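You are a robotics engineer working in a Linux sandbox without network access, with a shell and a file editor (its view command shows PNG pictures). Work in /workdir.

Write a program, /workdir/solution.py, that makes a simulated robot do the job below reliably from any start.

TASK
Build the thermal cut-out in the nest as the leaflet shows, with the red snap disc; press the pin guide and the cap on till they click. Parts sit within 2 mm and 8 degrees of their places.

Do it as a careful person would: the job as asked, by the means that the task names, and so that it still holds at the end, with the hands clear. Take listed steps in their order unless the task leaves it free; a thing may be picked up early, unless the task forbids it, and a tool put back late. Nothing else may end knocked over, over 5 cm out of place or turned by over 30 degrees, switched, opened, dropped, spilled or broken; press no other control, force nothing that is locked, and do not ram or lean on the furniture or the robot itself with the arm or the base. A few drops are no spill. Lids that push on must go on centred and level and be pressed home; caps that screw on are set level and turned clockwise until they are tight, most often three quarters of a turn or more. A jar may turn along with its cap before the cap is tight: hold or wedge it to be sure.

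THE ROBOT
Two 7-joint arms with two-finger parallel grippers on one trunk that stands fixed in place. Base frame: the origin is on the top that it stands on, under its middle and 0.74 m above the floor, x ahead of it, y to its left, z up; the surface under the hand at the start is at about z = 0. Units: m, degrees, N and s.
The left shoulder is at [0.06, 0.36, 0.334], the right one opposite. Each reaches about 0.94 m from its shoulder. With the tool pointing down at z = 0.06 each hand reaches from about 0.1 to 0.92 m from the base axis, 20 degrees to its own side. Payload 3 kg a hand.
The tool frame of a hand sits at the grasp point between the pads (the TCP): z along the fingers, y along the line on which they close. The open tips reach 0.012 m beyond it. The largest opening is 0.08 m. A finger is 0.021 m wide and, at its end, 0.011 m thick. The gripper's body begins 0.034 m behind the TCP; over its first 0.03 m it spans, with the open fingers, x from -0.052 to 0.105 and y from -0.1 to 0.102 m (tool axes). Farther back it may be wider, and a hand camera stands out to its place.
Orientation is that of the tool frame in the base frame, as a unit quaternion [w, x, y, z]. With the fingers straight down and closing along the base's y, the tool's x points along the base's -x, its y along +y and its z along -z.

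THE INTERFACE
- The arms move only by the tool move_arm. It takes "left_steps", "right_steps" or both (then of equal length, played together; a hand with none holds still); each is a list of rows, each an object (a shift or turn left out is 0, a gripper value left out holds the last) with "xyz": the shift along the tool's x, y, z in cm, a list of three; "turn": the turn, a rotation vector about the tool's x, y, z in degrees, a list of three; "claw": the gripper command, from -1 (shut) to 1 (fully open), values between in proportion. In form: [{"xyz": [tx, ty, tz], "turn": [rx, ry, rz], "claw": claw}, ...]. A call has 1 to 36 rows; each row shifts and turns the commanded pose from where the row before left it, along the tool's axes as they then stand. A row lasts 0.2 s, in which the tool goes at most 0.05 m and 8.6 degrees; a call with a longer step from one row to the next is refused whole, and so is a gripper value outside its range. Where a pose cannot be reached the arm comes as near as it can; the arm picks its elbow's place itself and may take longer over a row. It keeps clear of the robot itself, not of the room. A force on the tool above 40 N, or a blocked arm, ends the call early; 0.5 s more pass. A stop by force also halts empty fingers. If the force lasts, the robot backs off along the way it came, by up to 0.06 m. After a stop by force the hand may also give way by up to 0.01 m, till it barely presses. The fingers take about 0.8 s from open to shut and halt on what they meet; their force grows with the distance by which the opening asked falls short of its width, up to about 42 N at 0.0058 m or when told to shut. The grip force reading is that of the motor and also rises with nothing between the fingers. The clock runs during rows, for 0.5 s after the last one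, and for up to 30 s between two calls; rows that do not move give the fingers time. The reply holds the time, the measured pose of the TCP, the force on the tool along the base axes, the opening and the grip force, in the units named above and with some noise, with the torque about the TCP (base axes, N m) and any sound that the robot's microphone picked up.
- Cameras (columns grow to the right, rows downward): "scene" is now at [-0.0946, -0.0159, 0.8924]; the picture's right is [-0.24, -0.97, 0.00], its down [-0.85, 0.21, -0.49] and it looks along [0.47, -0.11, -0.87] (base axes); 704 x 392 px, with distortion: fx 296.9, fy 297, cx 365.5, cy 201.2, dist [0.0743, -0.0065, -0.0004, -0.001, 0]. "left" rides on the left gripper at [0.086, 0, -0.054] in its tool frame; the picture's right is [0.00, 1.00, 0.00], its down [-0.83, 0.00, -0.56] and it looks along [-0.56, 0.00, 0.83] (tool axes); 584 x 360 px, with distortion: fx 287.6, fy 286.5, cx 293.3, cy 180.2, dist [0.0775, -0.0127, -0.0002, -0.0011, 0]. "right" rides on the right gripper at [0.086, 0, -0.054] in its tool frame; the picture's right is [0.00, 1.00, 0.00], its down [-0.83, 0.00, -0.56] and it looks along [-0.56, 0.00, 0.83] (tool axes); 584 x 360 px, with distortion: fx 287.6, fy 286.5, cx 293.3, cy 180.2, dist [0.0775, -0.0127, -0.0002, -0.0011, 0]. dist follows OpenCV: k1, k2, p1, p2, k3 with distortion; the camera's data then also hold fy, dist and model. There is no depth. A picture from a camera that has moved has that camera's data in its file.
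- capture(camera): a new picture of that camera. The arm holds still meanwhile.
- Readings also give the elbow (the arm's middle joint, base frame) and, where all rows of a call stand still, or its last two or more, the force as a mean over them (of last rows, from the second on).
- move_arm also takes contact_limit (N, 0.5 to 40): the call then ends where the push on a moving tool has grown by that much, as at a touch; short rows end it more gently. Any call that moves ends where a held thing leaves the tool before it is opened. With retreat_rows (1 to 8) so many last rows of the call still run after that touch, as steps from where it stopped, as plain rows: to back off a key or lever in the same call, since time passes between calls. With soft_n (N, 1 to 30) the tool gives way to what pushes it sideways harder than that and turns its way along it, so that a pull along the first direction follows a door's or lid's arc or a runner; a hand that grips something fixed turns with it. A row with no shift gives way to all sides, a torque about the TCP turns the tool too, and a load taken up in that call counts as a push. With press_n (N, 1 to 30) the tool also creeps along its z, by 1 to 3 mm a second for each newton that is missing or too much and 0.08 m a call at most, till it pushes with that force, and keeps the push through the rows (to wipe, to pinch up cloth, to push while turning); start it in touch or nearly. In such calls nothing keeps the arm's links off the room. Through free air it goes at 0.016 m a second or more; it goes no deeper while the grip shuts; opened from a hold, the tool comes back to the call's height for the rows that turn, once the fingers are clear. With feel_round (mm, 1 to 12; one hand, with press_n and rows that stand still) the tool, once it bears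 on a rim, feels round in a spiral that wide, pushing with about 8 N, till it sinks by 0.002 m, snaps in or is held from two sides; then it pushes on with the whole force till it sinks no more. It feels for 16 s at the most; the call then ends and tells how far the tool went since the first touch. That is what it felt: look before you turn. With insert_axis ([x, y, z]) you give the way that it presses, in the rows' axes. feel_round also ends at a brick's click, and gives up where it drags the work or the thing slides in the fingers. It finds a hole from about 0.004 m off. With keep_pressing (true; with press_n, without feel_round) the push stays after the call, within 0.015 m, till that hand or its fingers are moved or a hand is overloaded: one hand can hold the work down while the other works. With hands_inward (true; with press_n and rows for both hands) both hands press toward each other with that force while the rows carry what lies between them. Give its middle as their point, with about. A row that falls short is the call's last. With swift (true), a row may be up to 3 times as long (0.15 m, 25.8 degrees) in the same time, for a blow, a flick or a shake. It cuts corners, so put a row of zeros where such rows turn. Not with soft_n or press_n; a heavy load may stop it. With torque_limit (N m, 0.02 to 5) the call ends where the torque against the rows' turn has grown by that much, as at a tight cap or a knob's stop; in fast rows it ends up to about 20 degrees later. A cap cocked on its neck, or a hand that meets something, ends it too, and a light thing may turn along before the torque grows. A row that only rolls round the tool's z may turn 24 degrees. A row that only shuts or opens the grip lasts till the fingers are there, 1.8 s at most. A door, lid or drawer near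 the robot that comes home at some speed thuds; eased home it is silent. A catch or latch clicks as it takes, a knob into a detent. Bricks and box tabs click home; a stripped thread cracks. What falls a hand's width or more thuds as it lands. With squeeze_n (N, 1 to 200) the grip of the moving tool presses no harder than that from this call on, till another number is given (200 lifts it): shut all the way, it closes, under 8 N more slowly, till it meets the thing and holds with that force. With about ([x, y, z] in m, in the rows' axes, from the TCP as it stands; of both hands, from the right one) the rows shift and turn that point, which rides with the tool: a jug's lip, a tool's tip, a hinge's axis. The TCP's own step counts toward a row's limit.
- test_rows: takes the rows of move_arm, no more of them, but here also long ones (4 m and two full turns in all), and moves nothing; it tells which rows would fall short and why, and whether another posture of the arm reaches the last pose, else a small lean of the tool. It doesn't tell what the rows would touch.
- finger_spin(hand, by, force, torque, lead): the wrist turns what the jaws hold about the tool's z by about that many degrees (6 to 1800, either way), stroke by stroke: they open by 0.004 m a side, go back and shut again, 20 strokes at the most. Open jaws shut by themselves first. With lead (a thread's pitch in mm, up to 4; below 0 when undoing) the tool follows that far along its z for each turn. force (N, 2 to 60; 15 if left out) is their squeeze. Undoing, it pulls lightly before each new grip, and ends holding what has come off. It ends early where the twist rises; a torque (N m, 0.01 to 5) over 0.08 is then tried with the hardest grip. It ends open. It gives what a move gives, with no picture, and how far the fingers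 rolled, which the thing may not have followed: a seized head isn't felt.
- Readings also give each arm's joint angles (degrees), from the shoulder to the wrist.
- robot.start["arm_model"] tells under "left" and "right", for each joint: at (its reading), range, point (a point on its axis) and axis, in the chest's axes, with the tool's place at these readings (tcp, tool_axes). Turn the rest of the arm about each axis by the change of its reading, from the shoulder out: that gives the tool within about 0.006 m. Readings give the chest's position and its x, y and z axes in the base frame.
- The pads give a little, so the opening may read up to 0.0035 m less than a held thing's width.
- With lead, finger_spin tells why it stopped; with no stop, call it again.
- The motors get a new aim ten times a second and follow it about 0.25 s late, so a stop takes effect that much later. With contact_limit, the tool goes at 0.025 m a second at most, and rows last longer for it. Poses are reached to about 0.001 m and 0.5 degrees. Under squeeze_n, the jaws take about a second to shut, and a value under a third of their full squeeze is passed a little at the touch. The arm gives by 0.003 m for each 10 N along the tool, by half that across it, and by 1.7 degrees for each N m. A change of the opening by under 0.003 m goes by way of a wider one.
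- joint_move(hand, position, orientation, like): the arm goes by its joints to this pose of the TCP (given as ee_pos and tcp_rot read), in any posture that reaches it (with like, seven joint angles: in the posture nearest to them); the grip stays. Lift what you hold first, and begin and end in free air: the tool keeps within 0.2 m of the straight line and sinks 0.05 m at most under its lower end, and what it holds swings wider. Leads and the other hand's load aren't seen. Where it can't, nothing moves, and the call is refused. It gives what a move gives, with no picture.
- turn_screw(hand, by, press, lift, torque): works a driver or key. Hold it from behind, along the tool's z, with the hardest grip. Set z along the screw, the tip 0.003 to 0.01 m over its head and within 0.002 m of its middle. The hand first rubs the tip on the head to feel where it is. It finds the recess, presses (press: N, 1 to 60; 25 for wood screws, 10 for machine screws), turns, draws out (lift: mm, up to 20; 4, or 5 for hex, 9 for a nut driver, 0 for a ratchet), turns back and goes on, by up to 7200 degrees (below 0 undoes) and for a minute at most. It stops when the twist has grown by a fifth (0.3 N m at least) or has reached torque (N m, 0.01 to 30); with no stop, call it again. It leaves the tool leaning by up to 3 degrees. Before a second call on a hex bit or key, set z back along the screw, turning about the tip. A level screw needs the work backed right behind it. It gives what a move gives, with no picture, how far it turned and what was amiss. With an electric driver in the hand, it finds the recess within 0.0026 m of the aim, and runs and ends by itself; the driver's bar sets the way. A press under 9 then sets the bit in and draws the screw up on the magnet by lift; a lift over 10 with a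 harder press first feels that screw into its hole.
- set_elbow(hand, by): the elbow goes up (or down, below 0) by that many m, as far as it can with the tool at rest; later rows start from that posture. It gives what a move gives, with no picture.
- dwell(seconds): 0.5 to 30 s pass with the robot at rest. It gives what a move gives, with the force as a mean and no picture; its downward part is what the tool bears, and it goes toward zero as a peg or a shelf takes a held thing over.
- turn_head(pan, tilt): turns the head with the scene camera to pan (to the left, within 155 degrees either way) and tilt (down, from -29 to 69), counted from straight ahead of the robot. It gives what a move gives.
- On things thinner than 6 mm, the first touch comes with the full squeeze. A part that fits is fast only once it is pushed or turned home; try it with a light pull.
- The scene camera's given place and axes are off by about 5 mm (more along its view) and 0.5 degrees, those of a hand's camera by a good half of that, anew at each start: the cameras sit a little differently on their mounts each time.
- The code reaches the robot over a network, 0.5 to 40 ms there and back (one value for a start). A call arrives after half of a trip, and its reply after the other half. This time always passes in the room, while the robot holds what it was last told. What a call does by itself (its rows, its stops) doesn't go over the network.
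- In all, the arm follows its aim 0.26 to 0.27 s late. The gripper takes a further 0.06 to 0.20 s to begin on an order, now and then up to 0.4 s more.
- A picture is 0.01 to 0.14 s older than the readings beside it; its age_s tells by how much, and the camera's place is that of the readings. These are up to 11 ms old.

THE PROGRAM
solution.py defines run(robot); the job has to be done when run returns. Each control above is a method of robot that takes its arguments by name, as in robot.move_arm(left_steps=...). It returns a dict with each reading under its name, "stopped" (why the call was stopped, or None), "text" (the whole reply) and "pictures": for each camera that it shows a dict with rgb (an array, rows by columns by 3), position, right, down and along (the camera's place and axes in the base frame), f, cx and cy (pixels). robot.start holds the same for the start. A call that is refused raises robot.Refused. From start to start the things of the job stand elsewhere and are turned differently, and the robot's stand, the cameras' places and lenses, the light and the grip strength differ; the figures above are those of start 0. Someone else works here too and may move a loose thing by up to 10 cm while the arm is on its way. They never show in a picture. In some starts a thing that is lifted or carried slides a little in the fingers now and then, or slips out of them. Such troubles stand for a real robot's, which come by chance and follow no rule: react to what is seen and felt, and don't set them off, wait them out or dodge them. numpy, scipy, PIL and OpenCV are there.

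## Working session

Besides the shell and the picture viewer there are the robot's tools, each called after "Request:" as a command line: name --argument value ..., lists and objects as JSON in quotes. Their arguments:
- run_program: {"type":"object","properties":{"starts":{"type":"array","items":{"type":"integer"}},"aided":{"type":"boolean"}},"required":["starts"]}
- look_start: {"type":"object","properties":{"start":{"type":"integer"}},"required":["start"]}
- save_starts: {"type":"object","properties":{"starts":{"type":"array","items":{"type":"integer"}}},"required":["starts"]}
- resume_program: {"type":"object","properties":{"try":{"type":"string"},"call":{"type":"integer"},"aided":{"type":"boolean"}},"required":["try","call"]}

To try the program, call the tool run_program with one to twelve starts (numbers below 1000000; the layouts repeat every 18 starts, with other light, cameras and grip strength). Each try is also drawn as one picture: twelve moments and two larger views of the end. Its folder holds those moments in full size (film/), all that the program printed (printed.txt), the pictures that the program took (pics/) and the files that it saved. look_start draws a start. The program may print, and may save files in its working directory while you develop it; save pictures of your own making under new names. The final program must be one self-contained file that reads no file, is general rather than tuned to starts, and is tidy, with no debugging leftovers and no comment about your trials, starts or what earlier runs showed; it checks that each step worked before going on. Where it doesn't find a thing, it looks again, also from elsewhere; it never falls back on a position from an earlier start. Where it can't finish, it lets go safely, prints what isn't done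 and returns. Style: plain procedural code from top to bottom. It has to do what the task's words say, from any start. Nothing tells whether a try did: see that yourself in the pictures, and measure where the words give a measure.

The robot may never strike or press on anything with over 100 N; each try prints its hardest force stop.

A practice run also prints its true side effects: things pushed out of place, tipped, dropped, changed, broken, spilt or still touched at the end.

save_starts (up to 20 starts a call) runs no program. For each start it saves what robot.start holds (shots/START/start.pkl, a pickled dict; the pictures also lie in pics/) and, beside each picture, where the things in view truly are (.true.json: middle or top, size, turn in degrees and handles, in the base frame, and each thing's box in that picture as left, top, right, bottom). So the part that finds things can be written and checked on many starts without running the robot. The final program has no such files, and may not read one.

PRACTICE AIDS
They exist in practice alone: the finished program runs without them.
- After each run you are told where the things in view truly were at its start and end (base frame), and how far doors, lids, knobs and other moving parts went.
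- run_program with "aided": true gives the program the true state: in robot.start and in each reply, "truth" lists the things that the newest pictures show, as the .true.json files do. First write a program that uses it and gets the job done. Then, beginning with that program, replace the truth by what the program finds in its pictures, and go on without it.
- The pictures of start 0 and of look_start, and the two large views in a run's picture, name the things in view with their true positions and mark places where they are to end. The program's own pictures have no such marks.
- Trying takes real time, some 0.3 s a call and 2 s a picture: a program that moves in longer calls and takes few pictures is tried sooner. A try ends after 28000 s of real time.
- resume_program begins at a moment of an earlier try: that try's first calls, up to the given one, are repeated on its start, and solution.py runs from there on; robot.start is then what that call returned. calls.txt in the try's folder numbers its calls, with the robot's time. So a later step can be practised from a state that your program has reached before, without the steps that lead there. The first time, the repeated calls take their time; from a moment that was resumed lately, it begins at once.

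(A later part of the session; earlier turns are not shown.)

```bash
cd /workdir && cat dev/p3_robot.py dev/p4_routes.py
```

```text
# ---------------------------------------------------------------- moving the arms

HANDS = ('left', 'right')
SIDE = {'left': 1, 'right': -1}
DOWN = np.diag([-1.0, 1.0, -1.0, 1.0])
TIP = 12.1

# What is known during a run: the robot, its last reply, the hands' aims and cameras, and the things on the table.
world = {}


def ask(control, **arguments):
    reply = getattr(world['robot'], control)(**arguments)
    if 'left_ee_pos' in reply:
        world['reply'] = reply
    if any(sound in str(reply.get('heard')) for sound in ('snap', 'click')):
        world['clicked'] = True
    if 'pop' in str(reply.get('heard')):
        world['popped'] = True
    note_reply(control, arguments, reply)
    return reply


def tool_pose(hand):
    w, x, y, z = world['reply'][hand + '_tcp_rot']
    pose = frame(1000 * np.array(world['reply'][hand + '_ee_pos']))
    pose[:3, :3] = Rotation.from_quat([x, y, z, w]).as_matrix()
    return pose


def opening(hand):
    return 1000 * world['reply'][hand + '_opening']


def pointing_down(position, yaw=0.0, lean=0.0):
    """A tool pose with the fingers down; a lean about the line on which they close lifts the camera's side."""
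    return frame(position, yaw) @ motion([0, 0, 0, 0, lean, 0]) @ DOWN


def easy_yaw(hand, spot):
    """The tool's yaw over a spot on the table when the wrist is in the middle of its range."""
    x, y = spot - ARM_FEET[hand]
    return np.degrees(np.arctan2(y, x)) - 45 * SIDE[hand]


def wrist_yaw(hand, pose):
    """The tool's yaw, counted in the turn that the wrist can make at this place."""
    middle = easy_yaw(hand, pose[:2, 3])
    return middle + wrap(yaw_of(pose) - middle)


def path(hand, stations, step=45.0, turn=8.0):
    """Poses along straight lines through the stations, the first one included."""
    poses = stations[:1]
    for start, end in zip(stations, stations[1:]):
        shift, spin = end[:3, 3] - start[:3, 3], wrist_yaw(hand, end) - wrist_yaw(hand, start)
        rest = difference(start, frame(yaw=-spin) @ end)[3:]
        count = int(np.ceil(max(np.linalg.norm(shift) / step, (abs(spin) + np.linalg.norm(rest)) / turn) - 1e-6))
        for share in np.arange(1, count + 1) / count:
            pose = frame(yaw=share * spin) @ start @ motion([0, 0, 0, *(share * rest)])
            pose[:3, 3] = start[:3, 3] + share * shift
            poses.append(pose)
    return poses


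def rows_along(poses):
    steps = [difference(start, end) for start, end in zip(poses, poses[1:])]
    return [{'xyz': (step[:3] / 10).tolist(), 'turn': step[3:].tolist()} for step in steps]


def rehearse(hand, stations):
    """What the robot says of a way through these stations from where the hand is; nothing moves."""
    rows = rows_along(path(hand, [world['aim'][hand]] + stations, 400.0, 120.0))
    try:
        text = ask('test_rows', **{hand + '_steps': rows or [{}]})['text']
    except world['robot'].Refused:
        return 'too long, it would fall short'
    note_test(hand, text, stations[-1])
    return text


def move(hand, stations, step=45.0, **options):
    """Moves a hand through the stations; tells whether it got there without a stop."""
    poses = path(hand, [world['aim'][hand]] + stations, step)
    for first in range(0, len(poses) - 1, 36):
        part = poses[first:first + 37]
        reply = ask('move_arm', **{hand + '_steps': rows_along(part)}, **options)
        miss = difference(tool_pose(hand), part[-1])
        if reply['stopped'] or np.linalg.norm(miss[:3]) > 12 or np.linalg.norm(miss[3:]) > 4:
            world['aim'][hand] = tool_pose(hand)
            return False
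        world['aim'][hand] = part[-1]
    return True


def settle(hand, target, tolerance=0.35):
    """Brings the tool's measured pose onto a target close by. A hop frees the joints, which stick in tiny moves."""
    move(hand, [target], 10.0)
    for attempt in range(6):
        miss = difference(tool_pose(hand), target)
        if (np.abs(miss) <= tolerance * np.array([1, 1, 2, 1.5, 1.5, 1.5])).all():
            break
        world['aim'][hand] = target @ invert(motion((0.6 if attempt else 1.0) * miss))
        move(hand, [shifted(target, (0, 0, 3)), target], 10.0)
    note('   settled', attempt, difference(tool_pose(hand), target))


def raise_by(hand, height, step=20.0):
    return move(hand, [shifted(world['aim'][hand], (0, 0, height))], step)


def set_fingers(hand, width, squeeze=200):
    ask('move_arm', **{hand + '_steps': [{'claw': float(np.clip(width / 40 - 1, -1, 1))}, {}, {}]}, squeeze_n=squeeze)


def finger_boxes(width):
    """The tapering fingers at this opening, as the low and high corners of boxes in the tool's frame."""
    boxes = [[(-10.5, width / 2, TIP - back), (10.5, width / 2 + 12.5 + 0.46 * back, TIP - front)]
             for front, back in itertools.pairwise((0, 4, 9, 14, 20, 30, 46))]
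    return np.sort(np.vstack([boxes, np.multiply(boxes, (1, -1, 1))]), axis=1)


def look(hand, blockers=()):
    """A picture from a hand at rest."""
    ask('dwell', seconds=0.5)
    view = make_view(ask('capture', camera=hand)['pictures'][hand], tool_pose(hand) @ world['mount'][hand])
    view.update(hand=hand, tool=tool_pose(hand), fingers=finger_boxes(opening(hand)), blockers=list(blockers),
                table=world['table'].get(hand))
    note_view(view)
    return view


# ---------------------------------------------------------------- keeping clear of things

# The gripper's body, the box on its back, the camera and the wrist, as corners of boxes in the tool's frame.
HAND_BOXES = np.array([[(-28, -103, -110), (28, 103, -34)], [(-53, -20, -85), (-28, 20, -40)],
                       [(28, -20, -100), (106, 20, -56)], [(66, -20, -56), (86, 20, -41)],
                       [(86, -20, -56), (96, 20, -48)], [(-55, -55, -260), (55, 55, -110)]], float)

# The room that the fingers and what they hold need on a journey.
LOAD_BOX = np.array([[(-36, -45, -34), (36, 45, 22)]], float)

# Points on the axes of the arms' feet and of the mast, with the distance that a hand keeps from them.
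POSTS = [(np.array([(*foot, z) for foot in ARM_FEET.values() for z in range(0, 91, 15)]), 98),
         (np.array([(0, 0, z) for z in range(0, 400, 15)], float), 32)]


def obstacles(left_out=None):
    """Points on all that stands on the table."""
    clouds = [apply(thing['pose'], EDGES[thing['kind']][::2, :3])
              for thing in world['loose'] + world['built'] if thing is not left_out]
    if world['built']:
        clouds.append(apply(world['built'][0]['pose'], [(x, y, 4) for x in (-72, -63, 63, 72) for y in range(-12, 13, 4)]))
    if world['leaflet'] is not None:
        face = [(LEAFLET_LEAN * z - 7, y, z) for z in np.linspace(0, LEAFLET_HEIGHT, 34)
                for y in np.linspace(-LEAFLET_WIDTH / 2 - 16, LEAFLET_WIDTH / 2 + 16, 46)]
        clouds.append(apply(world['leaflet'], face))
    clouds += [np.c_[world['clutter'], np.full(len(world['clutter']), z)] for z in (5, 30, 55, 80)]
    return np.vstack(clouds)


def distance_to(boxes, tool, points, reach):
    """How near any of the points comes to boxes that ride with the tool, or the reach if none comes nearer."""
    local, boxes = apply(invert(tool), points), np.array(boxes)
    local = local[((local > boxes.min((0, 1)) - reach) & (local < boxes.max((0, 1)) + reach)).all(1)]
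    return np.linalg.norm(local - local.clip(boxes[:, :1], boxes[:, 1:]), axis=2).min(initial=reach)


def lowest_point(boxes, tool):
    return tool[2, 3] + (boxes * tool[2, :3]).min(1).sum(1).min()


def clearance(tool, fingers, points):
    """How near a hand with these fingers comes to any of the points; 0 if it meets the table or the robot."""
    if lowest_point(HAND_BOXES, tool) < 4 or any(distance_to(HAND_BOXES, tool, axis, radius) < radius for axis, radius in POSTS):
        return 0.0
    return min(distance_to(boxes, tool, points, 30.0) for boxes in (fingers, HAND_BOXES))


def at_height(pose, z):
    return shifted(pose, (0, 0, z - pose[2, 3]))


def routes(hand, start, end, left_out=None):
    """Lists of stations that lead up, across and down to the end with the hand clear of everything."""
    points = obstacles(left_out)
    top = max([24.0] + [apply(thing['pose'], EDGES[thing['kind']][:, :3])[:, 2].max() for thing in world['built']])
    aside = np.array([np.clip(min(start[0, 3], end[0, 3]), 250, 300), (start[1, 3] + end[1, 3]) / 2])
    for height in (top + 34, 170, 330):
        up, over = (at_height(pose, max(height, pose[2, 3])) for pose in (start, end))
        ways = [[up, over]]
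        for place in (aside, start[:2, 3], end[:2, 3]):
            via = [*place, max(up[2, 3], over[2, 3])]
            ways.append([up, shifted(up, via - up[:3, 3]), shifted(over, via - over[:3, 3]), over])
        for way in ways:
            if all(clearance(pose, LOAD_BOX, points) > 9 for pose in path(hand, way, 25.0, 12.0)):
                yield way + [end]


def find_route(hand, end, left_out=None, before=()):
    """The stations of a clear route that the arm can follow, beginning with those given; None if there is none."""
    for way in routes(hand, before[-1] if before else world['aim'][hand], end, left_out):
        verdict = rehearse(hand, [*before, *way])
        if 'fall short' not in verdict:
            return [*before, *way]
        if 'no clear posture' in verdict:
            break
    return None


def travel(hand, end, left_out=None):
    """Takes a hand to a pose by a clear route; tells whether it got there."""
    way = find_route(hand, end, left_out)
    return way is not None and move(hand, way)


def twisted(hand, limit=60):
    """Whether the arm has wandered from its upright posture, its elbow swung out by more than the limit."""
    joints = world['reply'][hand + '_joint angles']
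    return abs(joints[2]) > limit or abs(joints[0]) > 115


def unfold(hand):
    """Frees an arm that finds no route: the hand rises, and leaves its shoulder where it is folded up close to it."""
    outward = world['aim'][hand][:2, 3] - ARM_FEET[hand]
    radius = np.linalg.norm(outward)
    shift = outward / radius * np.clip(370 - radius, 0, 100)
    note('unfold', hand, pp(world['aim'][hand]), shift)
    move(hand, [shifted(world['aim'][hand], (*shift, max(150 - world['aim'][hand][2, 3], 20)))], 5.0, contact_limit=10)
    raise_by(hand, max(360 - world['aim'][hand][2, 3], 0))


def park(hand, busy=(0, 0)):
    """Takes a hand up and out of the way, farther out if it would hang over a busy spot, and sets its arm upright."""
    place = pointing_down((360, 420 * SIDE[hand], 360))
    if np.linalg.norm(place[:2, 3] - busy) < 140:
        place = shifted(place, (20, 200 * SIDE[hand], 0))
    if apart(world['aim'][hand], place) > 30:
        travel(hand, place)
    if apart(world['aim'][hand], place) > 30:
        unfold(hand)
    if twisted(hand, 20) or apart(world['aim'][hand], place) > 30:
        note('joint move', hand, world['reply'][hand + '_joint angles'])
        try:
            ask('joint_move', hand=hand, position=(place[:3, 3] / 1000).tolist(), orientation=[0, 0, 1, 0],
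                like=[-20, -40, 0, 150, 0, 68, -20])
        except world['robot'].Refused as refusal:
            print(f'The {hand} arm could not be parked: {refusal}')
        world['aim'][hand] = tool_pose(hand)
        note('   now', world['reply'][hand + '_joint angles'])


def make_room_for(hand, spot=(0, 0)):
    park(HANDS[1 - HANDS.index(hand)], spot)


# ---------------------------------------------------------------- surveying the table

# Tool places, yaws and leans from which the left hand surveys the table; the right one takes their mirror images.
# The later rounds are for things that the first doesn't show.
SURVEY_ROUNDS = [[((395, 170, 295), 0, 25), ((231, 160, 287), 0, 34)],
                 [((490, 330, 310), 0, 34), ((400, 20, 300), 0, 34), ((260, 120, 295), -70, 10)],
                 [((300, 60, 300), -120, 5), ((350, 300, 300), -20, 34), ((470, 180, 305), 0, 30)]]


def survey_pictures(hand, spots):
    make_room_for(hand)
    set_fingers(hand, 0)
    views = []
    for (x, y, z), yaw, lean in spots:
        if travel(hand, pointing_down((x, y * SIDE[hand], z), yaw * SIDE[hand], lean)):
            views.append(look(hand))
    if views and hand not in world['table']:
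        world['table'][hand] = table_tint(views)
        for view in views:
            view['table'] = world['table'][hand]
    return views


def overlap(thing, other):
    """Whether the middle of one thing lies within the outline of another."""
    return any((np.abs(apply(invert(a['pose']), b['pose'][:3, 3])[:2]) < EDGES[a['kind']][:, :2].max(0) + 6).all()
               for a, b in ((thing, other), (other, thing)))


def choose_things(candidates, wanted):
    """The most credible candidates for the wanted kinds; those near the nest are preferred."""
    def merit(thing):
        far = world['built'] and apart(thing['pose'], world['built'][0]['pose']) > 340
        doubted = any(kind == thing['kind'] and apart(pose, thing['pose']) < 12 for kind, pose in world['mistaken'])
        return thing['credit'] * (0.6 if far else 1.0) * (0.6 if doubted else 1.0)

    chosen = []
    for thing in sorted(candidates, key=merit, reverse=True):
        count = sum(other['kind'] == thing['kind'] for other in chosen)
        if count < wanted.count(thing['kind']) and merit(thing) > 0.3:
            if not any(overlap(thing, other) for other in chosen + world['built'][:1]):
                chosen.append(thing)
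    return chosen


def survey(wanted):
    """Looks over the table, from more and more places, till it has found things of all the wanted kinds."""
    views, sightings = [], []
    for spots in SURVEY_ROUNDS:
        new = [view for hand in HANDS for view in survey_pictures(hand, spots)]
        views += new
        leaflet = find_leaflet(views)
        world['leaflet'] = world['leaflet'] if leaflet is None else leaflet
        sightings += [found for view in new for found in find_parts(view, set(wanted), world['leaflet'])]
        things = choose_things(merge_sightings(sightings, views, world['leaflet']), wanted)
        note('survey', [(t['kind'], pp(t['pose'])[[0, 1, 3]].round().tolist(), round(t['credit'], 2)) for t in things])
        if sum(thing['kind'] != 'spare disc' for thing in things) == len(wanted) - wanted.count('spare disc'):
            break
    if world['built']:
        world['clutter'] = find_clutter(views, world['leaflet'], things + world['built'])
    return things


def fit_camera(views, given, nest):
    """Fits a camera's pose on its hand and the nest's pose to pictures of the empty nest."""
    free = np.eye(6)[[0, 1, 5]]
    sigmas, total = np.array([3, 3, 4, 0.4, 0.4, 0.4, 30, 30, 30.0]), np.zeros(9)
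    fits = [locate(view, 'nest', nest, 16, 4)[0] for view in views]
    for reach in (3, 3, 3, 2, 2):
        matches = [match_edges(view, 'nest', pose, reach) for view, pose in zip(views, fits)]

        def residuals(step):
            mount, pose = given @ motion((total + step)[:6]), nest @ motion((total + step)[6:] @ free)
            return np.concatenate([((project(view, apply(pose, points), view['tool'] @ mount) - targets) * normals).sum(1)
                                   for view, (points, targets, normals, _, _) in zip(views, matches)])

        width = 0.25 * reach if total.any() else 5.0
        total = total + robust_step(residuals, np.concatenate([m[3] for m in matches]) / 3, sigmas, total, width)
        fits = [nest @ motion(total[6:] @ free)] * len(views)
        for view in views:
            view['camera'] = view['tool'] @ given @ motion(total[:6])
    return given @ motion(total[:6]), fits[0], min(edge_score(view, 'nest', fits[0]) for view in views)


def look_round(hand, spot, offsets):
    """Pictures of a spot on the table from four sides, with the tool at these offsets from it."""
    make_room_for(hand, spot)
    set_fingers(hand, 80)
    outward = spot - ARM_FEET[hand]
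    views = []
    for turn, offset in zip((-120, -40, 40, 120), offsets):
        yaw = easy_yaw(hand, spot) + turn * SIDE[hand]
        place = apply(frame((*spot, 0), yaw), offset)
        for extra in (0, 40, 80):
            if travel(hand, pointing_down(place + [*(extra * outward / np.linalg.norm(outward)), extra], yaw)):
                views.append(look(hand))
                break
    return views


def calibrate(hand, nest):
    """Looks at the nest from several sides to learn how the hand's camera really sits."""
    views = look_round(hand, nest['pose'][:2, 3], [(10, 30, 110), (-20, -60, 180), (10, 20, 80), (-30, 50, 140)])
    if len(views) < 2:
        raise RuntimeError(f'the {hand} hand cannot look at the nest')
    world['mount'][hand], nest['pose'], score = fit_camera(views, world['mount'][hand], nest['pose'])
    note('calibrated', hand, len(views), difference(np.eye(4), world['mount'][hand]), pp(nest['pose']), score)
    if score < 0.3:
        raise RuntimeError(f'the {hand} camera does not show the nest clearly')
```

```bash
cd /workdir && sed -n 1,330p dev/p5_task.py
```

```text
# ---------------------------------------------------------------- planning a grip

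ORDER = ['body', 'terminal', 'terminal', 'bridge', 'guide', 'disc', 'cap']
FLAT_SIDED = ('body', 'terminal', 'guide')
SNAPS_ON = ('guide', 'cap')
SPARE_OPENING = 8

# For each part: the fingertips' place on it, and the turns and widths at which it can be gripped.
GRIPS = {
    'body': ((0, 0, 8), [(0, 40), (180, 40), (90, 46), (270, 46)]),
    'terminal': ((13.5, 0, 2), [(0, 12), (180, 12)]),
    'bridge': ((0, 0, 7), [(turn, 8) for turn in range(0, 360, 15)]),
    'guide': ((0, 0, 3.5), [(0, 40), (180, 40), (90, 46), (270, 46)]),
    'disc': ((0, 0, 5), [(turn, 30) for turn in range(0, 360, 15)]),
    'cap': ((0, 0, 3), [(turn, 41) for turn in range(0, 360, 15)]),
}

# Leans of the hand for getting at a part that is hemmed in, and how far short of its middle the fingertips stay.
SIDE_GRIPS = [(0, 0), (0, 12), (20, 0), (35, 0), (45, 0), (-12, 0), (-22, 0), (-22, 5), (-26, 7),
              (-30, 0), (-30, 3), (-30, 5), (-33, 1.5), (-33, 3), (-33, 4.5)]

# For each part: the part that carries it, its seat on that one, and three heights over the seat: where it meets
# its guides, where it may be let go, and where the hand aims. The cap is kept off its catch till it is pressed.
SEATS = {
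    'body': ('nest', (0, 0, 16), 5, 1.5, -2), 'terminal': ('body', (21.5, 0, 6), 12, 3.0, -2),
    'bridge': ('body', (0, 0, 12), 6, 0.8, -2), 'guide': ('body', (0, 0, 18), 5, 3.0, -2),
    'disc': ('guide', (0, 0, 8), 4.5, 1.5, -2), 'cap': ('guide', (0, 0, 8), 8.5, 5.2, 2.6),
}


def height_of(kind):
    return EDGES[kind][:, 2].max()


def lies_flat(pose):
    """Whether a part in this pose stands upright on the table."""
    return pose[2, 2] > np.cos(np.radians(9)) and pose[2, 3] < 3


def carrier_of(kind):
    return next(thing for thing in world['built'] if thing['kind'] == SEATS[kind][0])


def free_seats(kind):
    """The poses, on the part that carries it, which a part may take."""
    seats = [frame(yaw=turn) @ frame(SEATS[kind][1]) for turn in range(0, 360, 180 if PERIOD[kind] else 30)]
    taken = [thing['pose'] for thing in world['built'] if thing['kind'] == kind]
    return [seat for seat in seats if all(apart(carrier_of(kind)['pose'] @ seat, pose) > 10 for pose in taken)]


def strain(hand, tool):
    """A cost that grows as a pose nears the limits of the arm's reach or of its wrist, or one that has failed."""
    radius, roll = np.linalg.norm(tool[:2, 3] - ARM_FEET[hand]), abs(wrist_yaw(hand, tool) - easy_yaw(hand, tool[:2, 3]))
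    failures = sum(other == hand and np.abs(difference(pose, tool)).max() < 10 for other, pose in world['failed'])
    return max(375 - radius, 0) / 20 + max(radius - 600, 0) / 60 + roll / 150 + max(roll - 140, 0) / 5 + failures


def room_to_grip(tool, width, points):
    return min(clearance(tool, finger_boxes(width + extra), points) for extra in (0, SPARE_OPENING))


def grip_options(thing, pose):
    """Ways to take a loose part from this pose straight to a seat, the best first."""
    kind, points, options = thing['kind'], obstacles(thing), []
    tips, turns = GRIPS[kind]
    for turn, width in turns:
        grip = pointing_down(np.add(tips, (0, 0, TIP)), turn)
        room = room_to_grip(pose @ grip, width, points)
        for seat in free_seats(kind) if room > 1.5 else []:
            placed = carrier_of(kind)['pose'] @ seat @ grip
            for hand in HANDS if clearance(placed, finger_boxes(width + 5), points) > 0.4 else []:
                cost = 12 / room + strain(hand, pose @ grip) + strain(hand, placed) + (turn % 180 > 0) * bool(PERIOD[kind])
                options.append({'hand': hand, 'grip': grip, 'down': grip, 'width': width, 'seat': seat, 'cost': cost})
    return sorted(options, key=lambda option: option['cost'])


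def standing_grip(kind, grip):
    """The tool's pose, over a place on the table, in which it stands a part up that it holds with this grip, and
    the tilt that the part keeps because the hand can lean no further. One that is upside down is first set on its
    side. None if neither can be done."""
    axis = np.cross(grip[:3, 2], (0, 0, -1))
    for tilt in (0, 10, 20, 30) + (90, 100) * bool(grip[2, 2] > 0.5):
        back = motion([0, 0, 0, *(tilt * axis / (np.linalg.norm(axis) + 1e-9))])
        low = min(apply(back, EDGES[kind][:, :3])[:, 2].min(), lowest_point(finger_boxes(20), back @ grip) - 0.5)
        tool = shifted(back @ grip, (0, 0, -low))
        if lowest_point(HAND_BOXES, tool) > 4:
            return tool, tilt
    return None


def grasp_across(cloud, level, lean, short):
    """Tool pose and width for a grip on a cloud of points, with the fingertips at the height of a level frame and
    closing along its y axis. None if the pads would not reach down to the widest part of what is between them."""
    tips = level @ pointing_down((-short, 0, 10 * abs(np.sin(np.radians(lean)))), 0, lean)
    x, y, beyond = apply(invert(tips), cloud).T
    between, gripped = (np.abs(x) < 11) & (beyond < 1), (np.abs(x) < 9) & (beyond < -2)
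    if not gripped.any() or np.ptp(y[gripped]) < 0.8 * np.ptp(y[between]):
        return None
    across = y[apply(invert(level), cloud)[:, 2] > -1]
    return tips @ frame((0, (across.min() + across.max()) / 2, -TIP)), np.ptp(across)


def side_grips(thing, turns):
    """Ways to get hold of a loose part just to move it, with one of these turns and leaning if need be; the best first."""
    kind, pose, points, options = thing['kind'], thing['pose'], obstacles(thing), []
    cloud = apply(pose, EDGES[kind][:, :3])
    middle, bottom = (cloud.min(0) + cloud.max(0))[:2] / 2, cloud[:, 2].min()
    for turn, (lean, short) in itertools.product(turns, SIDE_GRIPS):
        for lift in np.arange(1.5, 30, 3) if short < 10 or kind in FLAT_SIDED else []:
            grasp = grasp_across(cloud, frame((*middle, bottom + lift), heading_of(pose) + turn), lean, short)
            standing = grasp and standing_grip(kind, invert(pose) @ grasp[0])
            room = room_to_grip(*grasp, points) if standing and grasp[1] < 70 else 0
            if room > 1.5:
                (tool, width), (down, tilt) = grasp, standing
                askew = 2 * (turn % 90 > 0 and kind in FLAT_SIDED) + 6 * abs(pose[:3, 2] @ tool[:3, 1])
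                cost = 12 / room + abs(lean) / 15 + short / 5 + askew + width / 40 + lift / 6 + tilt / 10
                options += [{'hand': hand, 'grip': invert(pose) @ tool, 'down': down, 'width': width,
                             'cost': cost + strain(hand, tool)} for hand in HANDS]
            if room > 4:
                break
    return sorted(options, key=lambda option: option['cost'])


def free_places(thing):
    """Poses on the open table from which a part can be taken to its seat, each with the cost of that."""
    points, nest = obstacles(thing)[:, :2], world['built'][0]['pose']
    spots = [np.array([x, nest[1, 3] + y]) for x in range(160, 381, 20) for y in range(-220, 221, 20)]
    spots.sort(key=lambda spot: np.linalg.norm(spot - thing['pose'][:2, 3]) / 30 + max(abs(spot[1]) - 150, 0) / 4
               + max(240 - spot[0], 0) / 8 - min(np.linalg.norm(points - spot, axis=1).min(), 60))
    chosen = []
    for spot in spots[:60]:
        if len(chosen) < 4 and all(np.linalg.norm(spot - other) > 70 for other in chosen):
            chosen.append(spot)
    places = [frame((*spot, 0), heading_of(thing['pose']) + turn) for spot in chosen
              for turn in ((0, 50, -50, 100, -100) if PERIOD[thing['kind']] else (0,))]
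    return [(place, options[0]['cost']) for place in places if (options := grip_options(thing, place))]


def places_for(hand, grip, places, points):
    """Those of the free places where a hand with this grip has room to put the part, the best first."""
    ranked = sorted(places, key=lambda entry: entry[1] + strain(hand, entry[0] @ grip))
    return [place for place, _ in ranked if clearance(place @ grip, finger_boxes(60), points) > 6]


def reachable(thing, options, count):
    """Of each hand's best options those that its arm can get to, with the route there."""
    for hand in dict.fromkeys(option['hand'] for option in options):
        make_room_for(hand, thing['pose'][:2, 3])
        for option in [option for option in options if option['hand'] == hand][:count]:
            there = find_route(hand, thing['pose'] @ option['grip'], thing)
            if there:
                yield option, there


def plan_grip(thing):
    """The best way to take a loose part to a seat that an arm can really follow; None if there is none."""
    for option, there in reachable(thing, grip_options(thing, thing['pose']), 16):
        if find_route(option['hand'], carrier_of(thing['kind'])['pose'] @ option['seat'] @ option['grip'], thing, there):
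            note('plan', thing['kind'], option['hand'], pp(there[-1]), 'cost', option['cost'])
            return option
    return None


def plan_move_aside(thing):
    """A way to take a part from where it is hemmed in to the open table; None if there is none."""
    places = free_places(thing)
    for turns in (range(0, 360, 15), [turn for turn in range(0, 360, 5) if turn % 15]):
        for option, there in reachable(thing, side_grips(thing, turns), 30):
            for place in places_for(option['hand'], option['down'], places, obstacles(thing))[:4]:
                if find_route(option['hand'], place @ option['down'], thing, there):
                    note('plan aside', thing['kind'], option['hand'], pp(there[-1]), 'to', pp(place), 'cost', option['cost'])
                    return dict(option, place=place)
    return None


# ---------------------------------------------------------------- picking a part up

def blockers(things):
    return [(SHAPES[thing['kind']], thing['pose']) for thing in things]


def without(things, thing):
    return [other for other in things if other is not thing]


def nearest_turn(kind, pose, former):
    """Of the poses in which a part looks the same, the one turned most like the former."""
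    turn = wrap(yaw_of(pose) - yaw_of(former))
    return pose @ frame(yaw=(wrap(turn, PERIOD[kind]) if PERIOD[kind] else 0) - turn)


def mislay(hand, thing):
    """Forgets how a part lies and notes where to search for it."""
    world['loose'] = without(world['loose'], thing)
    world['mislaid'][thing['kind']] = hand, [thing['pose'][:2, 3]]


def update_loose(view, thing):
    """Renews the places of a part and its neighbours from a picture; tells whether the part was seen."""
    missing = []
    for other in world['loose']:
        shown = in_picture(view, project(view, other['pose'][:3, 3]), 30)
        if other is thing or shown and lies_flat(other['pose']) and apart(other['pose'], thing['pose']) < 120:
            pose, score = locate(view, other['kind'], other['pose'], 6, 180 if other['kind'] == 'terminal' else 14)
            note('   seen', other['kind'], pp(pose), 'moved', apart(pose, other['pose']), 'score', score, credibility(view, other['kind'], pose, score))
            if credibility(view, other['kind'], pose, score) > 0.4:
                other['pose'] = pose
            else:
                missing.append(other)
    for other in list(missing):
        kind = other['kind']
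        sightings = [{'kind': kind, 'pose': pose, 'credit': score}
                     for _, pose, score in find_parts(view, [kind], world['leaflet'], other['pose'], 130)]
        sightings = [sighting for sighting in sightings if sighting['credit'] > 0.4
                     and not any(overlap(sighting, known) for known in without(world['loose'], other))]
        for sighting in choose_things(sightings, [kind]):
            note('   found again', kind, pp(sighting['pose']), sighting['credit'])
            other['pose'] = nearest_turn(kind, sighting['pose'], other['pose'])
            missing = without(missing, other)
    return all(other is not thing for other in missing)


def look_for(hand, thing, yaw):
    """Looks at a loose part from above, and from higher up if it is not there; tells whether it was seen."""
    for z, lean in ((130, 0), (290, 20)):
        spots = (apply(frame(thing['pose'][:3, 3], yaw), (-back, 0, z)) for back in (0, 50, 100))
        if any(travel(hand, pointing_down(spot, yaw, lean * share)) for spot, share in zip(spots, (1, 0.5, 0))):
            if update_loose(look(hand), thing):
                return True
    world['mistaken'].append((thing['kind'], thing['pose']))
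    mislay(hand, thing)
    return False


def pose_in_hand(kind, tool, pose):
    """Where a part that stood at this pose sits in the tool's frame once the pads have centred and squared it."""
    held = invert(tool) @ pose
    if kind in FLAT_SIDED:
        held[:3, :3] = frame(yaw=-wrap(np.degrees(np.arctan2(held[1, 0], held[0, 0])), 90))[:3, :3] @ held[:3, :3]
    held[1, 3] = 0
    return held


def hover(thing, option):
    """Brings the open fingers just over a loose part, whose place is checked on the way if it stands on the table.
    Gives their height over the grip, or None if the grip has to be planned anew."""
    hand, kind, grip, planned = option['hand'], thing['kind'], option['grip'], thing['pose']
    set_fingers(hand, option['width'] + SPARE_OPENING)
    if lies_flat(planned) and not look_for(hand, thing, yaw_of(planned @ grip)):
        return None
    change, tool = difference(planned, thing['pose']), thing['pose'] @ grip
    if np.linalg.norm(change[:2]) > 6 or abs(change[5]) > 8:
        return None
    height = apply(planned, EDGES[kind][:, :3])[:, 2].max() + 7 - lowest_point(finger_boxes(0), tool)
    if not (travel(hand, shifted(tool, (0, 0, height + 20)), thing)
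            and move(hand, [shifted(tool, (0, 0, height))], 5.0, contact_limit=4)):
        return None
    if lies_flat(planned):
        pose, score = locate(look(hand, blockers(world['built'])), kind, thing['pose'], 3, 5)
        note('hover', kind, pp(pose), difference(thing['pose'], pose), score)
        if score < 0.35:
            return None
        thing['pose'] = pose
    settle(hand, shifted(thing['pose'] @ grip, (0, 0, height)), 0.6)
    return height


def pick_up(thing, option):
    """Grips a loose part; tells whether the hand holds it."""
    height = hover(thing, option)
    if height is None:
        return False
    hand, kind, pose = option['hand'], thing['kind'], thing['pose']
    if move(hand, [shifted(world['aim'][hand], (0, 0, 3 - height))], 3.0, contact_limit=3):
        world['aim'][hand] = tool_pose(hand)
        if move(hand, [pose @ option['grip']], 1.5, contact_limit=3):
            settle(hand, pose @ option['grip'], 0.45)
    if tool_pose(hand)[2, 3] < (pose @ option['grip'])[2, 3] + 1.5:
        set_fingers(hand, 0)
        note('gripped', kind, 'opening', opening(hand), difference(pose @ option['grip'], tool_pose(hand)))
        if -4 < opening(hand) - option['width'] < 2 or 'place' in option and opening(hand) > 3:
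            world['loose'] = without(world['loose'], thing)
            world['holding'] = dict(option, kind=kind, origin=pose, held=pose_in_hand(kind, tool_pose(hand), pose))
            if not lies_flat(pose):
                raise_by(hand, 45, 10.0)
            return True
        set_fingers(hand, option['width'] + SPARE_OPENING)
    note('not gripped', kind, difference(pose @ option['grip'], tool_pose(hand)))
    raise_by(hand, height + 10)
    if not lies_flat(pose):
        mislay(hand, thing)
    return False


# ---------------------------------------------------------------- putting a part down

def still_held():
    """Whether anything is left between the fingers of the hand that carries a part.
    If it is gone, spots along its way are noted for the search."""
    holding = world['holding']
    if holding and opening(holding['hand']) < 3:
        note('LOST', holding['kind'], pp(holding['origin']), pp(tool_pose(holding['hand'])))
        print(f'The {holding["kind"]} has slipped from the fingers.')
        start, end = holding['origin'][:2, 3], tool_pose(holding['hand'])[:2, 3]
        count = int(np.linalg.norm(end - start) / 120) + 1
        world['mislaid'][holding['kind']] = holding['hand'], np.linspace(start, end, 2 * count + 1)[1::2]
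        world['holding'] = None
    return world['holding'] is not None


def release():
    holding, world['holding'] = world['holding'], None
    set_fingers(holding['hand'], holding['width'] + 6)
    raise_by(holding['hand'], 30, 10.0)


def set_down(place):
    """Puts the held part on the table at this place; tells whether the hand is empty then."""
    kind, hand, grip = (world['holding'][key] for key in ('kind', 'hand', 'down'))
    if travel(hand, shifted(place @ grip, (0, 0, 14))) and still_held():
        move(hand, [shifted(place @ grip, (0, 0, -3))], 1.0, contact_limit=2.5)
        note('set down', kind, difference(place @ grip, tool_pose(hand)))
        release()
        world['loose'].insert(0, {'kind': kind, 'pose': place})
    return not still_held()


def put_back():
```

```bash
cd /workdir && sed -n 331,610p dev/p5_task.py; cat dev/notes_dev.py; cat dev/build.sh
```

```text
    """Sets the held part down where it came from, or else on the open table."""
    holding = world['holding']
    origin = [holding['origin']] if lies_flat(holding['origin']) else []
    if any(set_down(place) for place in origin):
        return
    park(holding['hand'])
    places = free_places({'kind': holding['kind'], 'pose': holding['origin']})
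    places = origin + places_for(holding['hand'], holding['down'], places, obstacles())
    if still_held() and not any(set_down(place) for place in places):
        raise RuntimeError(f'the {holding["kind"]} cannot be put down')


# ---------------------------------------------------------------- putting a part in

def check_grip():
    """A picture of the held part if it still sits well in the fingers, else None.
    A small slide, and a turn of the bridge about its pin, are allowed for from then on."""
    holding = world['holding']
    kind, view = holding['kind'], look(holding['hand'], blockers(world['built']))
    pose = view['tool'] @ holding['held']
    if kind == 'bridge':
        pose = pose @ frame(yaw=yaw_of(invert(pose) @ locate(view, kind, pose, 1, 18)[0]))
        note('   turned', difference(view['tool'] @ holding['held'], pose)[5])
    sags = np.arange(-2, 12.1, 0.5)
    scores = [edge_score(view, kind, shifted(pose, (0, 0, -sag))) for sag in sags]
    note('held', kind, 'opening', opening(holding['hand']), 'sag', sags[np.argmax(scores)], max(scores))
    note_truth(kind, pose)
    sag = max(sags[np.argmax(scores)], 0)
    holding['held'] = invert(view['tool']) @ shifted(pose, (0, 0, -sag if sag < 2 else 0))
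    return view if still_held() and sag < 2 and max(scores) > 0.28 else None


def lower_into(seat):
    """Lowers the held part onto its seat; tells whether it got there.
    Where the part lands on a rim, it is lifted and tried at the next likeliest spot."""
    holding = world['holding']
    hand, (depth, enough, aim) = holding['hand'], SEATS[holding['kind']][2:]
    line = np.linspace(-2.4, 2.4, 25)
    offsets = np.stack(np.meshgrid(line, line, indexing='ij'), -1)
    chance = (1 + np.square(offsets / (0.75, 0.65)).sum(-1)) ** -3.0
    for attempt in range(7):
        nominal = seat @ invert(holding['held'])
        offset = offsets.reshape(-1, 2)[cv2.GaussianBlur(chance, (0, 0), 2).argmax()]
        settle(hand, shifted(nominal @ frame((*offset, 0)), (0, 0, depth + 2.5)))
        height = depth + 2.5
        for limit in (3, 4, 5, 5):
            move(hand, [at_height(world['aim'][hand], nominal[2, 3] + aim)], 1.0, contact_limit=limit)
            miss = difference(nominal, tool_pose(hand))
            sunk, height = height + miss[2], -miss[2]
            note('lowered', offset, miss, world['reply'][hand + '_wrist_force'])
            if not still_held():
                return False
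            if height < max(aim, 0) + 0.6 or sunk < 0.3 or height > depth - 0.5:
                break
        on_rim = holding['kind'] == 'cap' and height > 4 and np.linalg.norm(miss[:2]) > 1.4
        if height < enough + 0.12 * attempt and not on_rim or world['clicked']:
            return True
        chance *= 1 - 0.9 * np.exp(-(np.square(offsets - miss[:2]).sum(-1) / 0.6 ** 2) ** 2)
        move(hand, [at_height(world['aim'][hand], nominal[2, 3] + max(depth, height) + 3)], 4.0)
        if check_grip() is None:
            break
    return False


def press_home(hand, kind, seat):
    """Presses on a part with both fingertips till it clicks; tells whether it lies at the height of its seat.
    Each press is one unbroken stroke, so that the part goes past its catch and all the way down."""
    home = pointing_down(apply(seat, (0, 0, height_of(kind) + TIP)), easy_yaw(hand, seat[:2, 3]))
    set_fingers(hand, 22)
    if not travel(hand, shifted(home, (0, 0, 24))):
        return False
    settle(hand, shifted(home, (0, 0, 22)), 1.0)
    if not move(hand, [shifted(home, (0, 0, 8))], 3.0, contact_limit=3):
        return False
    for force in (15, 18, 22):
        settle(hand, shifted(home, (0, 0, 7)), 0.6)
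        ask('move_arm', **{hand + '_steps': [{}] * 12}, press_n=force)
        world['aim'][hand] = tool_pose(hand)
        height = tool_pose(hand)[2, 3] - home[2, 3]
        note('pressed', kind, hand, force, difference(home, tool_pose(hand)), world['reply'][hand + '_wrist_force'], world['clicked'])
        raise_by(hand, 20, 10.0)
        world['aim'][hand] = tool_pose(hand)
        if world['clicked'] or height > 2.5:
            break
    if world['clicked'] != (height < 2.5):
        raise RuntimeError(f'the {kind} has clicked but stands too high' if world['clicked'] else f'the {kind} does not click')
    return height < 2.5


def secure(hand, kind, seat):
    """Presses a part that lies in its seat home, if it is one that clicks on, and looks whether it sits right.
    Tells whether it does; from then on it counts as built in."""
    pressed = False
    if kind in SNAPS_ON:
        # The arm with the longer reach gives more, so its push overshoots less; a hard one springs the guide off.
        hand = max(HANDS, key=lambda hand: np.linalg.norm(seat[:2, 3] - ARM_FEET[hand]))
        make_room_for(hand)
        pressed = press_home(hand, kind, seat)
    set_fingers(hand, 80)
    for _ in range(3 if pressed or kind not in SNAPS_ON else 0):
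        pose, score = locate(look(hand, blockers(world['built'])), kind, seat, 2, 6)
        miss = difference(seat, pose)
        note('placed', kind, pp(pose), miss, score)
        seen = np.linalg.norm(miss[:2]) < 2.2 and abs(miss[5]) < 8 and score > 0.35
        if seen or pressed:
            world['built'].append({'kind': kind, 'pose': pose if seen else seat})
            return True
        raise_by(hand, 30)
    mislay(hand, {'kind': kind, 'pose': seat})
    return False


def refasten_guide():
    """Takes a guide that has sprung off its catch by its ends and pushes it down till it clicks again."""
    print('The guide has sprung off its catch.')
    grips = [(hand, carrier_of('cap')['pose'] @ pointing_down((0, 0, 4 + TIP), turn)) for hand in HANDS for turn in (90, 270)]
    for hand, grip in sorted(grips, key=lambda entry: strain(*entry)):
        world['clicked'] = world['popped'] = False
        make_room_for(hand)
        set_fingers(hand, 46 + SPARE_OPENING)
        if travel(hand, shifted(grip, (0, 0, 25))):
            settle(hand, shifted(grip, (0, 0, 14)), 0.6)
            if move(hand, [grip], 3.0, contact_limit=3):
                set_fingers(hand, 0)
                move(hand, [shifted(grip, (0, 0, -5))], 1.0, contact_limit=4)
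                ask('dwell', seconds=1.0)
                set_fingers(hand, 46 + SPARE_OPENING)
            raise_by(hand, 30, 10.0)
        note('REFASTENED', hand, world['clicked'], world['popped'])
        if world['clicked'] and not world['popped']:
            return
    raise RuntimeError('the guide has sprung off and does not click on again')


def put_in():
    """Takes the held part to its seat and leaves it there; tells whether that could be done with this grip."""
    holding = world['holding']
    hand, kind, carrier = holding['hand'], holding['kind'], carrier_of(holding['kind'])
    above = shifted(carrier['pose'] @ holding['seat'] @ invert(holding['held']), (0, 0, SEATS[kind][2] + 5))
    if not (travel(hand, shifted(above, (0, 0, 9))) and still_held()
            and move(hand, [above], 3.0, contact_limit=3) and still_held()):
        return False
    view = check_grip()
    if view is None:
        return False
    view['blockers'] = blockers(without(world['built'], carrier)) + [(SHAPES[kind], view['tool'] @ holding['held'])]
    pose, score = refine(view, carrier['kind'], carrier['pose'], (0.5, 0.5, 0, 0, 0, 0.5))
    note('carrier', difference(carrier['pose'], pose), score)
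    seat = pose @ holding['seat']
    if not lower_into(seat):
        return False
    if kind == 'terminal':
        # Drawn outward, the terminals leave the bridge room between their necks.
        move(hand, [shifted(world['aim'][hand], 1.2 * seat[:3, 0])], 0.6, contact_limit=2)
        note('drawn', difference(seat @ invert(holding['held']), tool_pose(hand)), world['reply'][hand + '_wrist_force'])
        seat = seat @ frame((0.6, 0, 0))
    release()
    return secure(hand, kind, seat)


# ---------------------------------------------------------------- the job

def still_to_do():
    return ORDER[max(len(world['built']) - 1, 0):]


def search_mislaid(kind):
    """Looks from all sides at the spots where a part may have come to lie, and adds it to the loose ones.
    Tells whether it turned out to sit in its seat."""
    hand, spots = world['mislaid'][kind]
    things = world['built'] + world['loose']
    for spot in spots:
        views = look_round(hand, spot, CHANCE.uniform((-15, -25, 130), (15, 25, 160), (4, 3)))
        for view in views:
            view['blockers'] = blockers(things)
        pose, score = find_fallen(views, kind, spot, things) if len(views) > 1 else (None, 0)
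        note('RECOVER', kind, spot, len(views), pose is not None and pp(pose), pose is not None and pose[2, :3], score)
        if score < 0.33:
            continue
        for seat in free_seats(kind):
            miss = np.abs(difference(carrier_of(kind)['pose'] @ seat, pose))
            if (miss < (1.5, 1.5, 2.5 if kind in SNAPS_ON else 1.2, 3, 3, 8 if PERIOD[kind] else 16)).all():
                seat = carrier_of(kind)['pose'] @ seat
                above = pointing_down(apply(seat, (0, 0, 50)), yaw_of(world['aim'][hand]))
                return travel(hand, above) and secure(hand, kind, seat)
        level = frame((*pose[:2, 3], 0), yaw_of(pose))
        world['loose'].insert(0, {'kind': kind, 'pose': level if lies_flat(pose) else pose})
        world['clutter'] = world['clutter'][np.linalg.norm(world['clutter'] - pose[:2, 3], axis=1) > 50]
        break
    return False


def plan_next(kind):
    """A loose part of this kind and a way to grip it; None if there is none.
    A part that has fallen, or has twice escaped the fingers, is first moved to the open table."""
    for hand in HANDS:
        if twisted(hand):
            park(hand)
    things = [thing for thing in world['loose'] if thing['kind'] == kind]
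    flat = [thing for thing in things if lies_flat(thing['pose'])]
    awkward = [thing for thing in things if not lies_flat(thing['pose']) or thing.get('failures', 0) > 1]
    easy = [thing for thing in flat if thing.get('failures', 0) < 2]
    for planner, candidates in ((plan_move_aside, awkward), (plan_grip, flat), (plan_move_aside, easy)):
        for thing in candidates:
            option = planner(thing)
            if option:
                return thing, option
    note('no plan', kind, len(things))
    return None


def try_to_fit(thing, option):
    """Takes a loose part to its seat, or to the place where it is to wait; tells whether it is built in."""
    hand = option['hand']
    if not pick_up(thing, option):
        thing['failures'] = thing.get('failures', 0) + 1
        world['failed'].append((hand, thing['pose'] @ option['grip']))
    elif 'place' in option:
        set_down(option['place'])
    elif put_in():
        return True
    else:
        world['failed'].append((hand, carrier_of(thing['kind'])['pose'] @ option['seat'] @ option['grip']))
    if still_held():
        put_back()
    return False


def fit_part(kind):
    """Gets one part from the table into its seat. The table is surveyed anew where there is none to take."""
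    world['clicked'], surveys = False, 0
    for _ in range(20):
        missing = still_to_do().count(kind) > sum(thing['kind'] == kind for thing in world['loose'])
        if missing and kind in world['mislaid'] and search_mislaid(kind):
            return
        plan = plan_next(kind)
        if plan and try_to_fit(*plan):
            return
        if not plan:
            if surveys == 3:
                raise RuntimeError(f'no {kind} was found within reach')
            world['loose'], surveys = survey(still_to_do() + ['spare disc']), surveys + 1
    raise RuntimeError(f'the {kind} could not be fitted')


def let_go():
    """Lowers a part that is still held onto whatever lies below it and opens the fingers."""
    if still_held():
        hand = world['holding']['hand']
        move(hand, [at_height(world['aim'][hand], TIP)], 4.0, contact_limit=3)
        release()


def run(robot):
    world.update(robot=robot, reply=robot.start, table={}, loose=[], built=[], mistaken=[], mislaid={}, failed=[],
                 holding=None, popped=False, leaflet=None, clutter=np.zeros((0, 2)))
    world['aim'] = {hand: tool_pose(hand) for hand in HANDS}
    world['mount'] = {hand: invert(tool_pose(hand)) @ camera_pose(robot.start['pictures'][hand]) for hand in HANDS}
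    try:
        for hand in HANDS:
            move(hand, [at_height(world['aim'][hand], max(330, world['aim'][hand][2, 3]))])
        world['built'] = survey(['nest'])
        if not world['built']:
            raise RuntimeError('the nest was not found')
        for hand in HANDS:
            calibrate(hand, world['built'][0])
        for kind in ORDER:
            fit_part(kind)
            if kind in SNAPS_ON and world['popped']:
                refasten_guide()
        print('The cut-out is built.')
    except (RuntimeError, robot.Refused) as trouble:
        note('UNFINISHED', trouble)
        let_go()
        print(f'Not done: {trouble}. Still to be fitted: {", ".join(still_to_do())}.')
    for hand in HANDS:
        park(hand)
    note('end')


import pickle, time
np.set_printoptions(precision=2, suppress=True, linewidth=200)
DEV = {'calls': 0, 'views': 0, 't0': time.time()}


def note(*a):
    t = world['reply']['time_s'] if 'reply' in world else 0
    open('log.txt', 'a').write('[%d %.0fs %.0fw] ' % (DEV['calls'], t, time.time() - DEV['t0']) + ' '.join(('%.2f' % x if isinstance(x, float) else str(x)) for x in a) + '\n')


def note_reply(control, arguments, reply):
    DEV['calls'] += 1
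    DEV['last'] = reply
    open('replies.txt', 'a').write('%d %s %s\n%s\n' % (DEV['calls'], control, {k: (v if 'steps' not in k else len(v)) for k, v in arguments.items()}, reply['text']))
    if reply.get('stopped') and 'as much as was asked' not in reply['stopped']:
        note('   stopped:', reply['stopped'])
    for key in reply:
        if 'sound' in key or 'hear' in key:
            note('   sound:', key, reply[key])
    if reply.get('truth'):
        DEV['truth'] = reply['truth']


def note_view(view):
    DEV['views'] += 1
    small = {k: v for k, v in view.items() if k not in ('image', 'maps')}
    small['rgb'] = DEV['last']['pictures'][view['hand']]['rgb']
    small['truth'] = DEV['last'].get('truth')
    pickle.dump(small, open('v%03d.pkl' % DEV['calls'], 'wb'))


def pp(pose):
    return np.r_[pose[:3, 3], yaw_of(pose), np.degrees(np.arccos(np.clip(abs(pose[2, 2]), 0, 1)))].round(2)


def note_test(hand, text, end):
    if 'every row' not in text:
        note('   test', hand, pp(end), text[text.find('short: ') + 7:][:260])


NAMES = {'ceramic body': 'body', 'terminal block': 'terminal', 'contact bridge': 'bridge', 'red snap disc': 'disc', 'blue snap disc': 'spare disc', 'pin guide': 'guide', 'sensing cap': 'cap'}


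def note_truth(kind, pose):
    c = apply(pose, [(0, 0, {'body': 11.5, 'terminal': 7.25, 'bridge': 7, 'guide': 6.25, 'disc': 4, 'cap': 6}[kind])])[0]
    ts = [t for t in DEV.get('truth', []) if NAMES.get(t['name']) == kind]
    if ts:
        t = min(ts, key=lambda t: np.linalg.norm(np.array(t['centre']) * 1000 - c))
        note('   truth', kind, pose[:3, :3].T @ (np.array(t['centre']) * 1000 - c), 'tilt', t.get('tilt'), 'yaw', wrap(t['yaw'] - yaw_of(pose), PERIOD[kind] or 1))


def note_lost(hand):
    raise_by(hand, 80)
    look(hand)
    note('   truth', [(t['name'], t['centre'], t.get('tilt'), t['yaw']) for t in DEV.get('truth', []) if t['name'] in NAMES])
#!/bin/bash
# usage: build.sh part...   (dev build with notes)
cd /workdir/dev; cat "$@" notes_dev.py > ../solution.py; python3 -m py_compile ../solution.py
```

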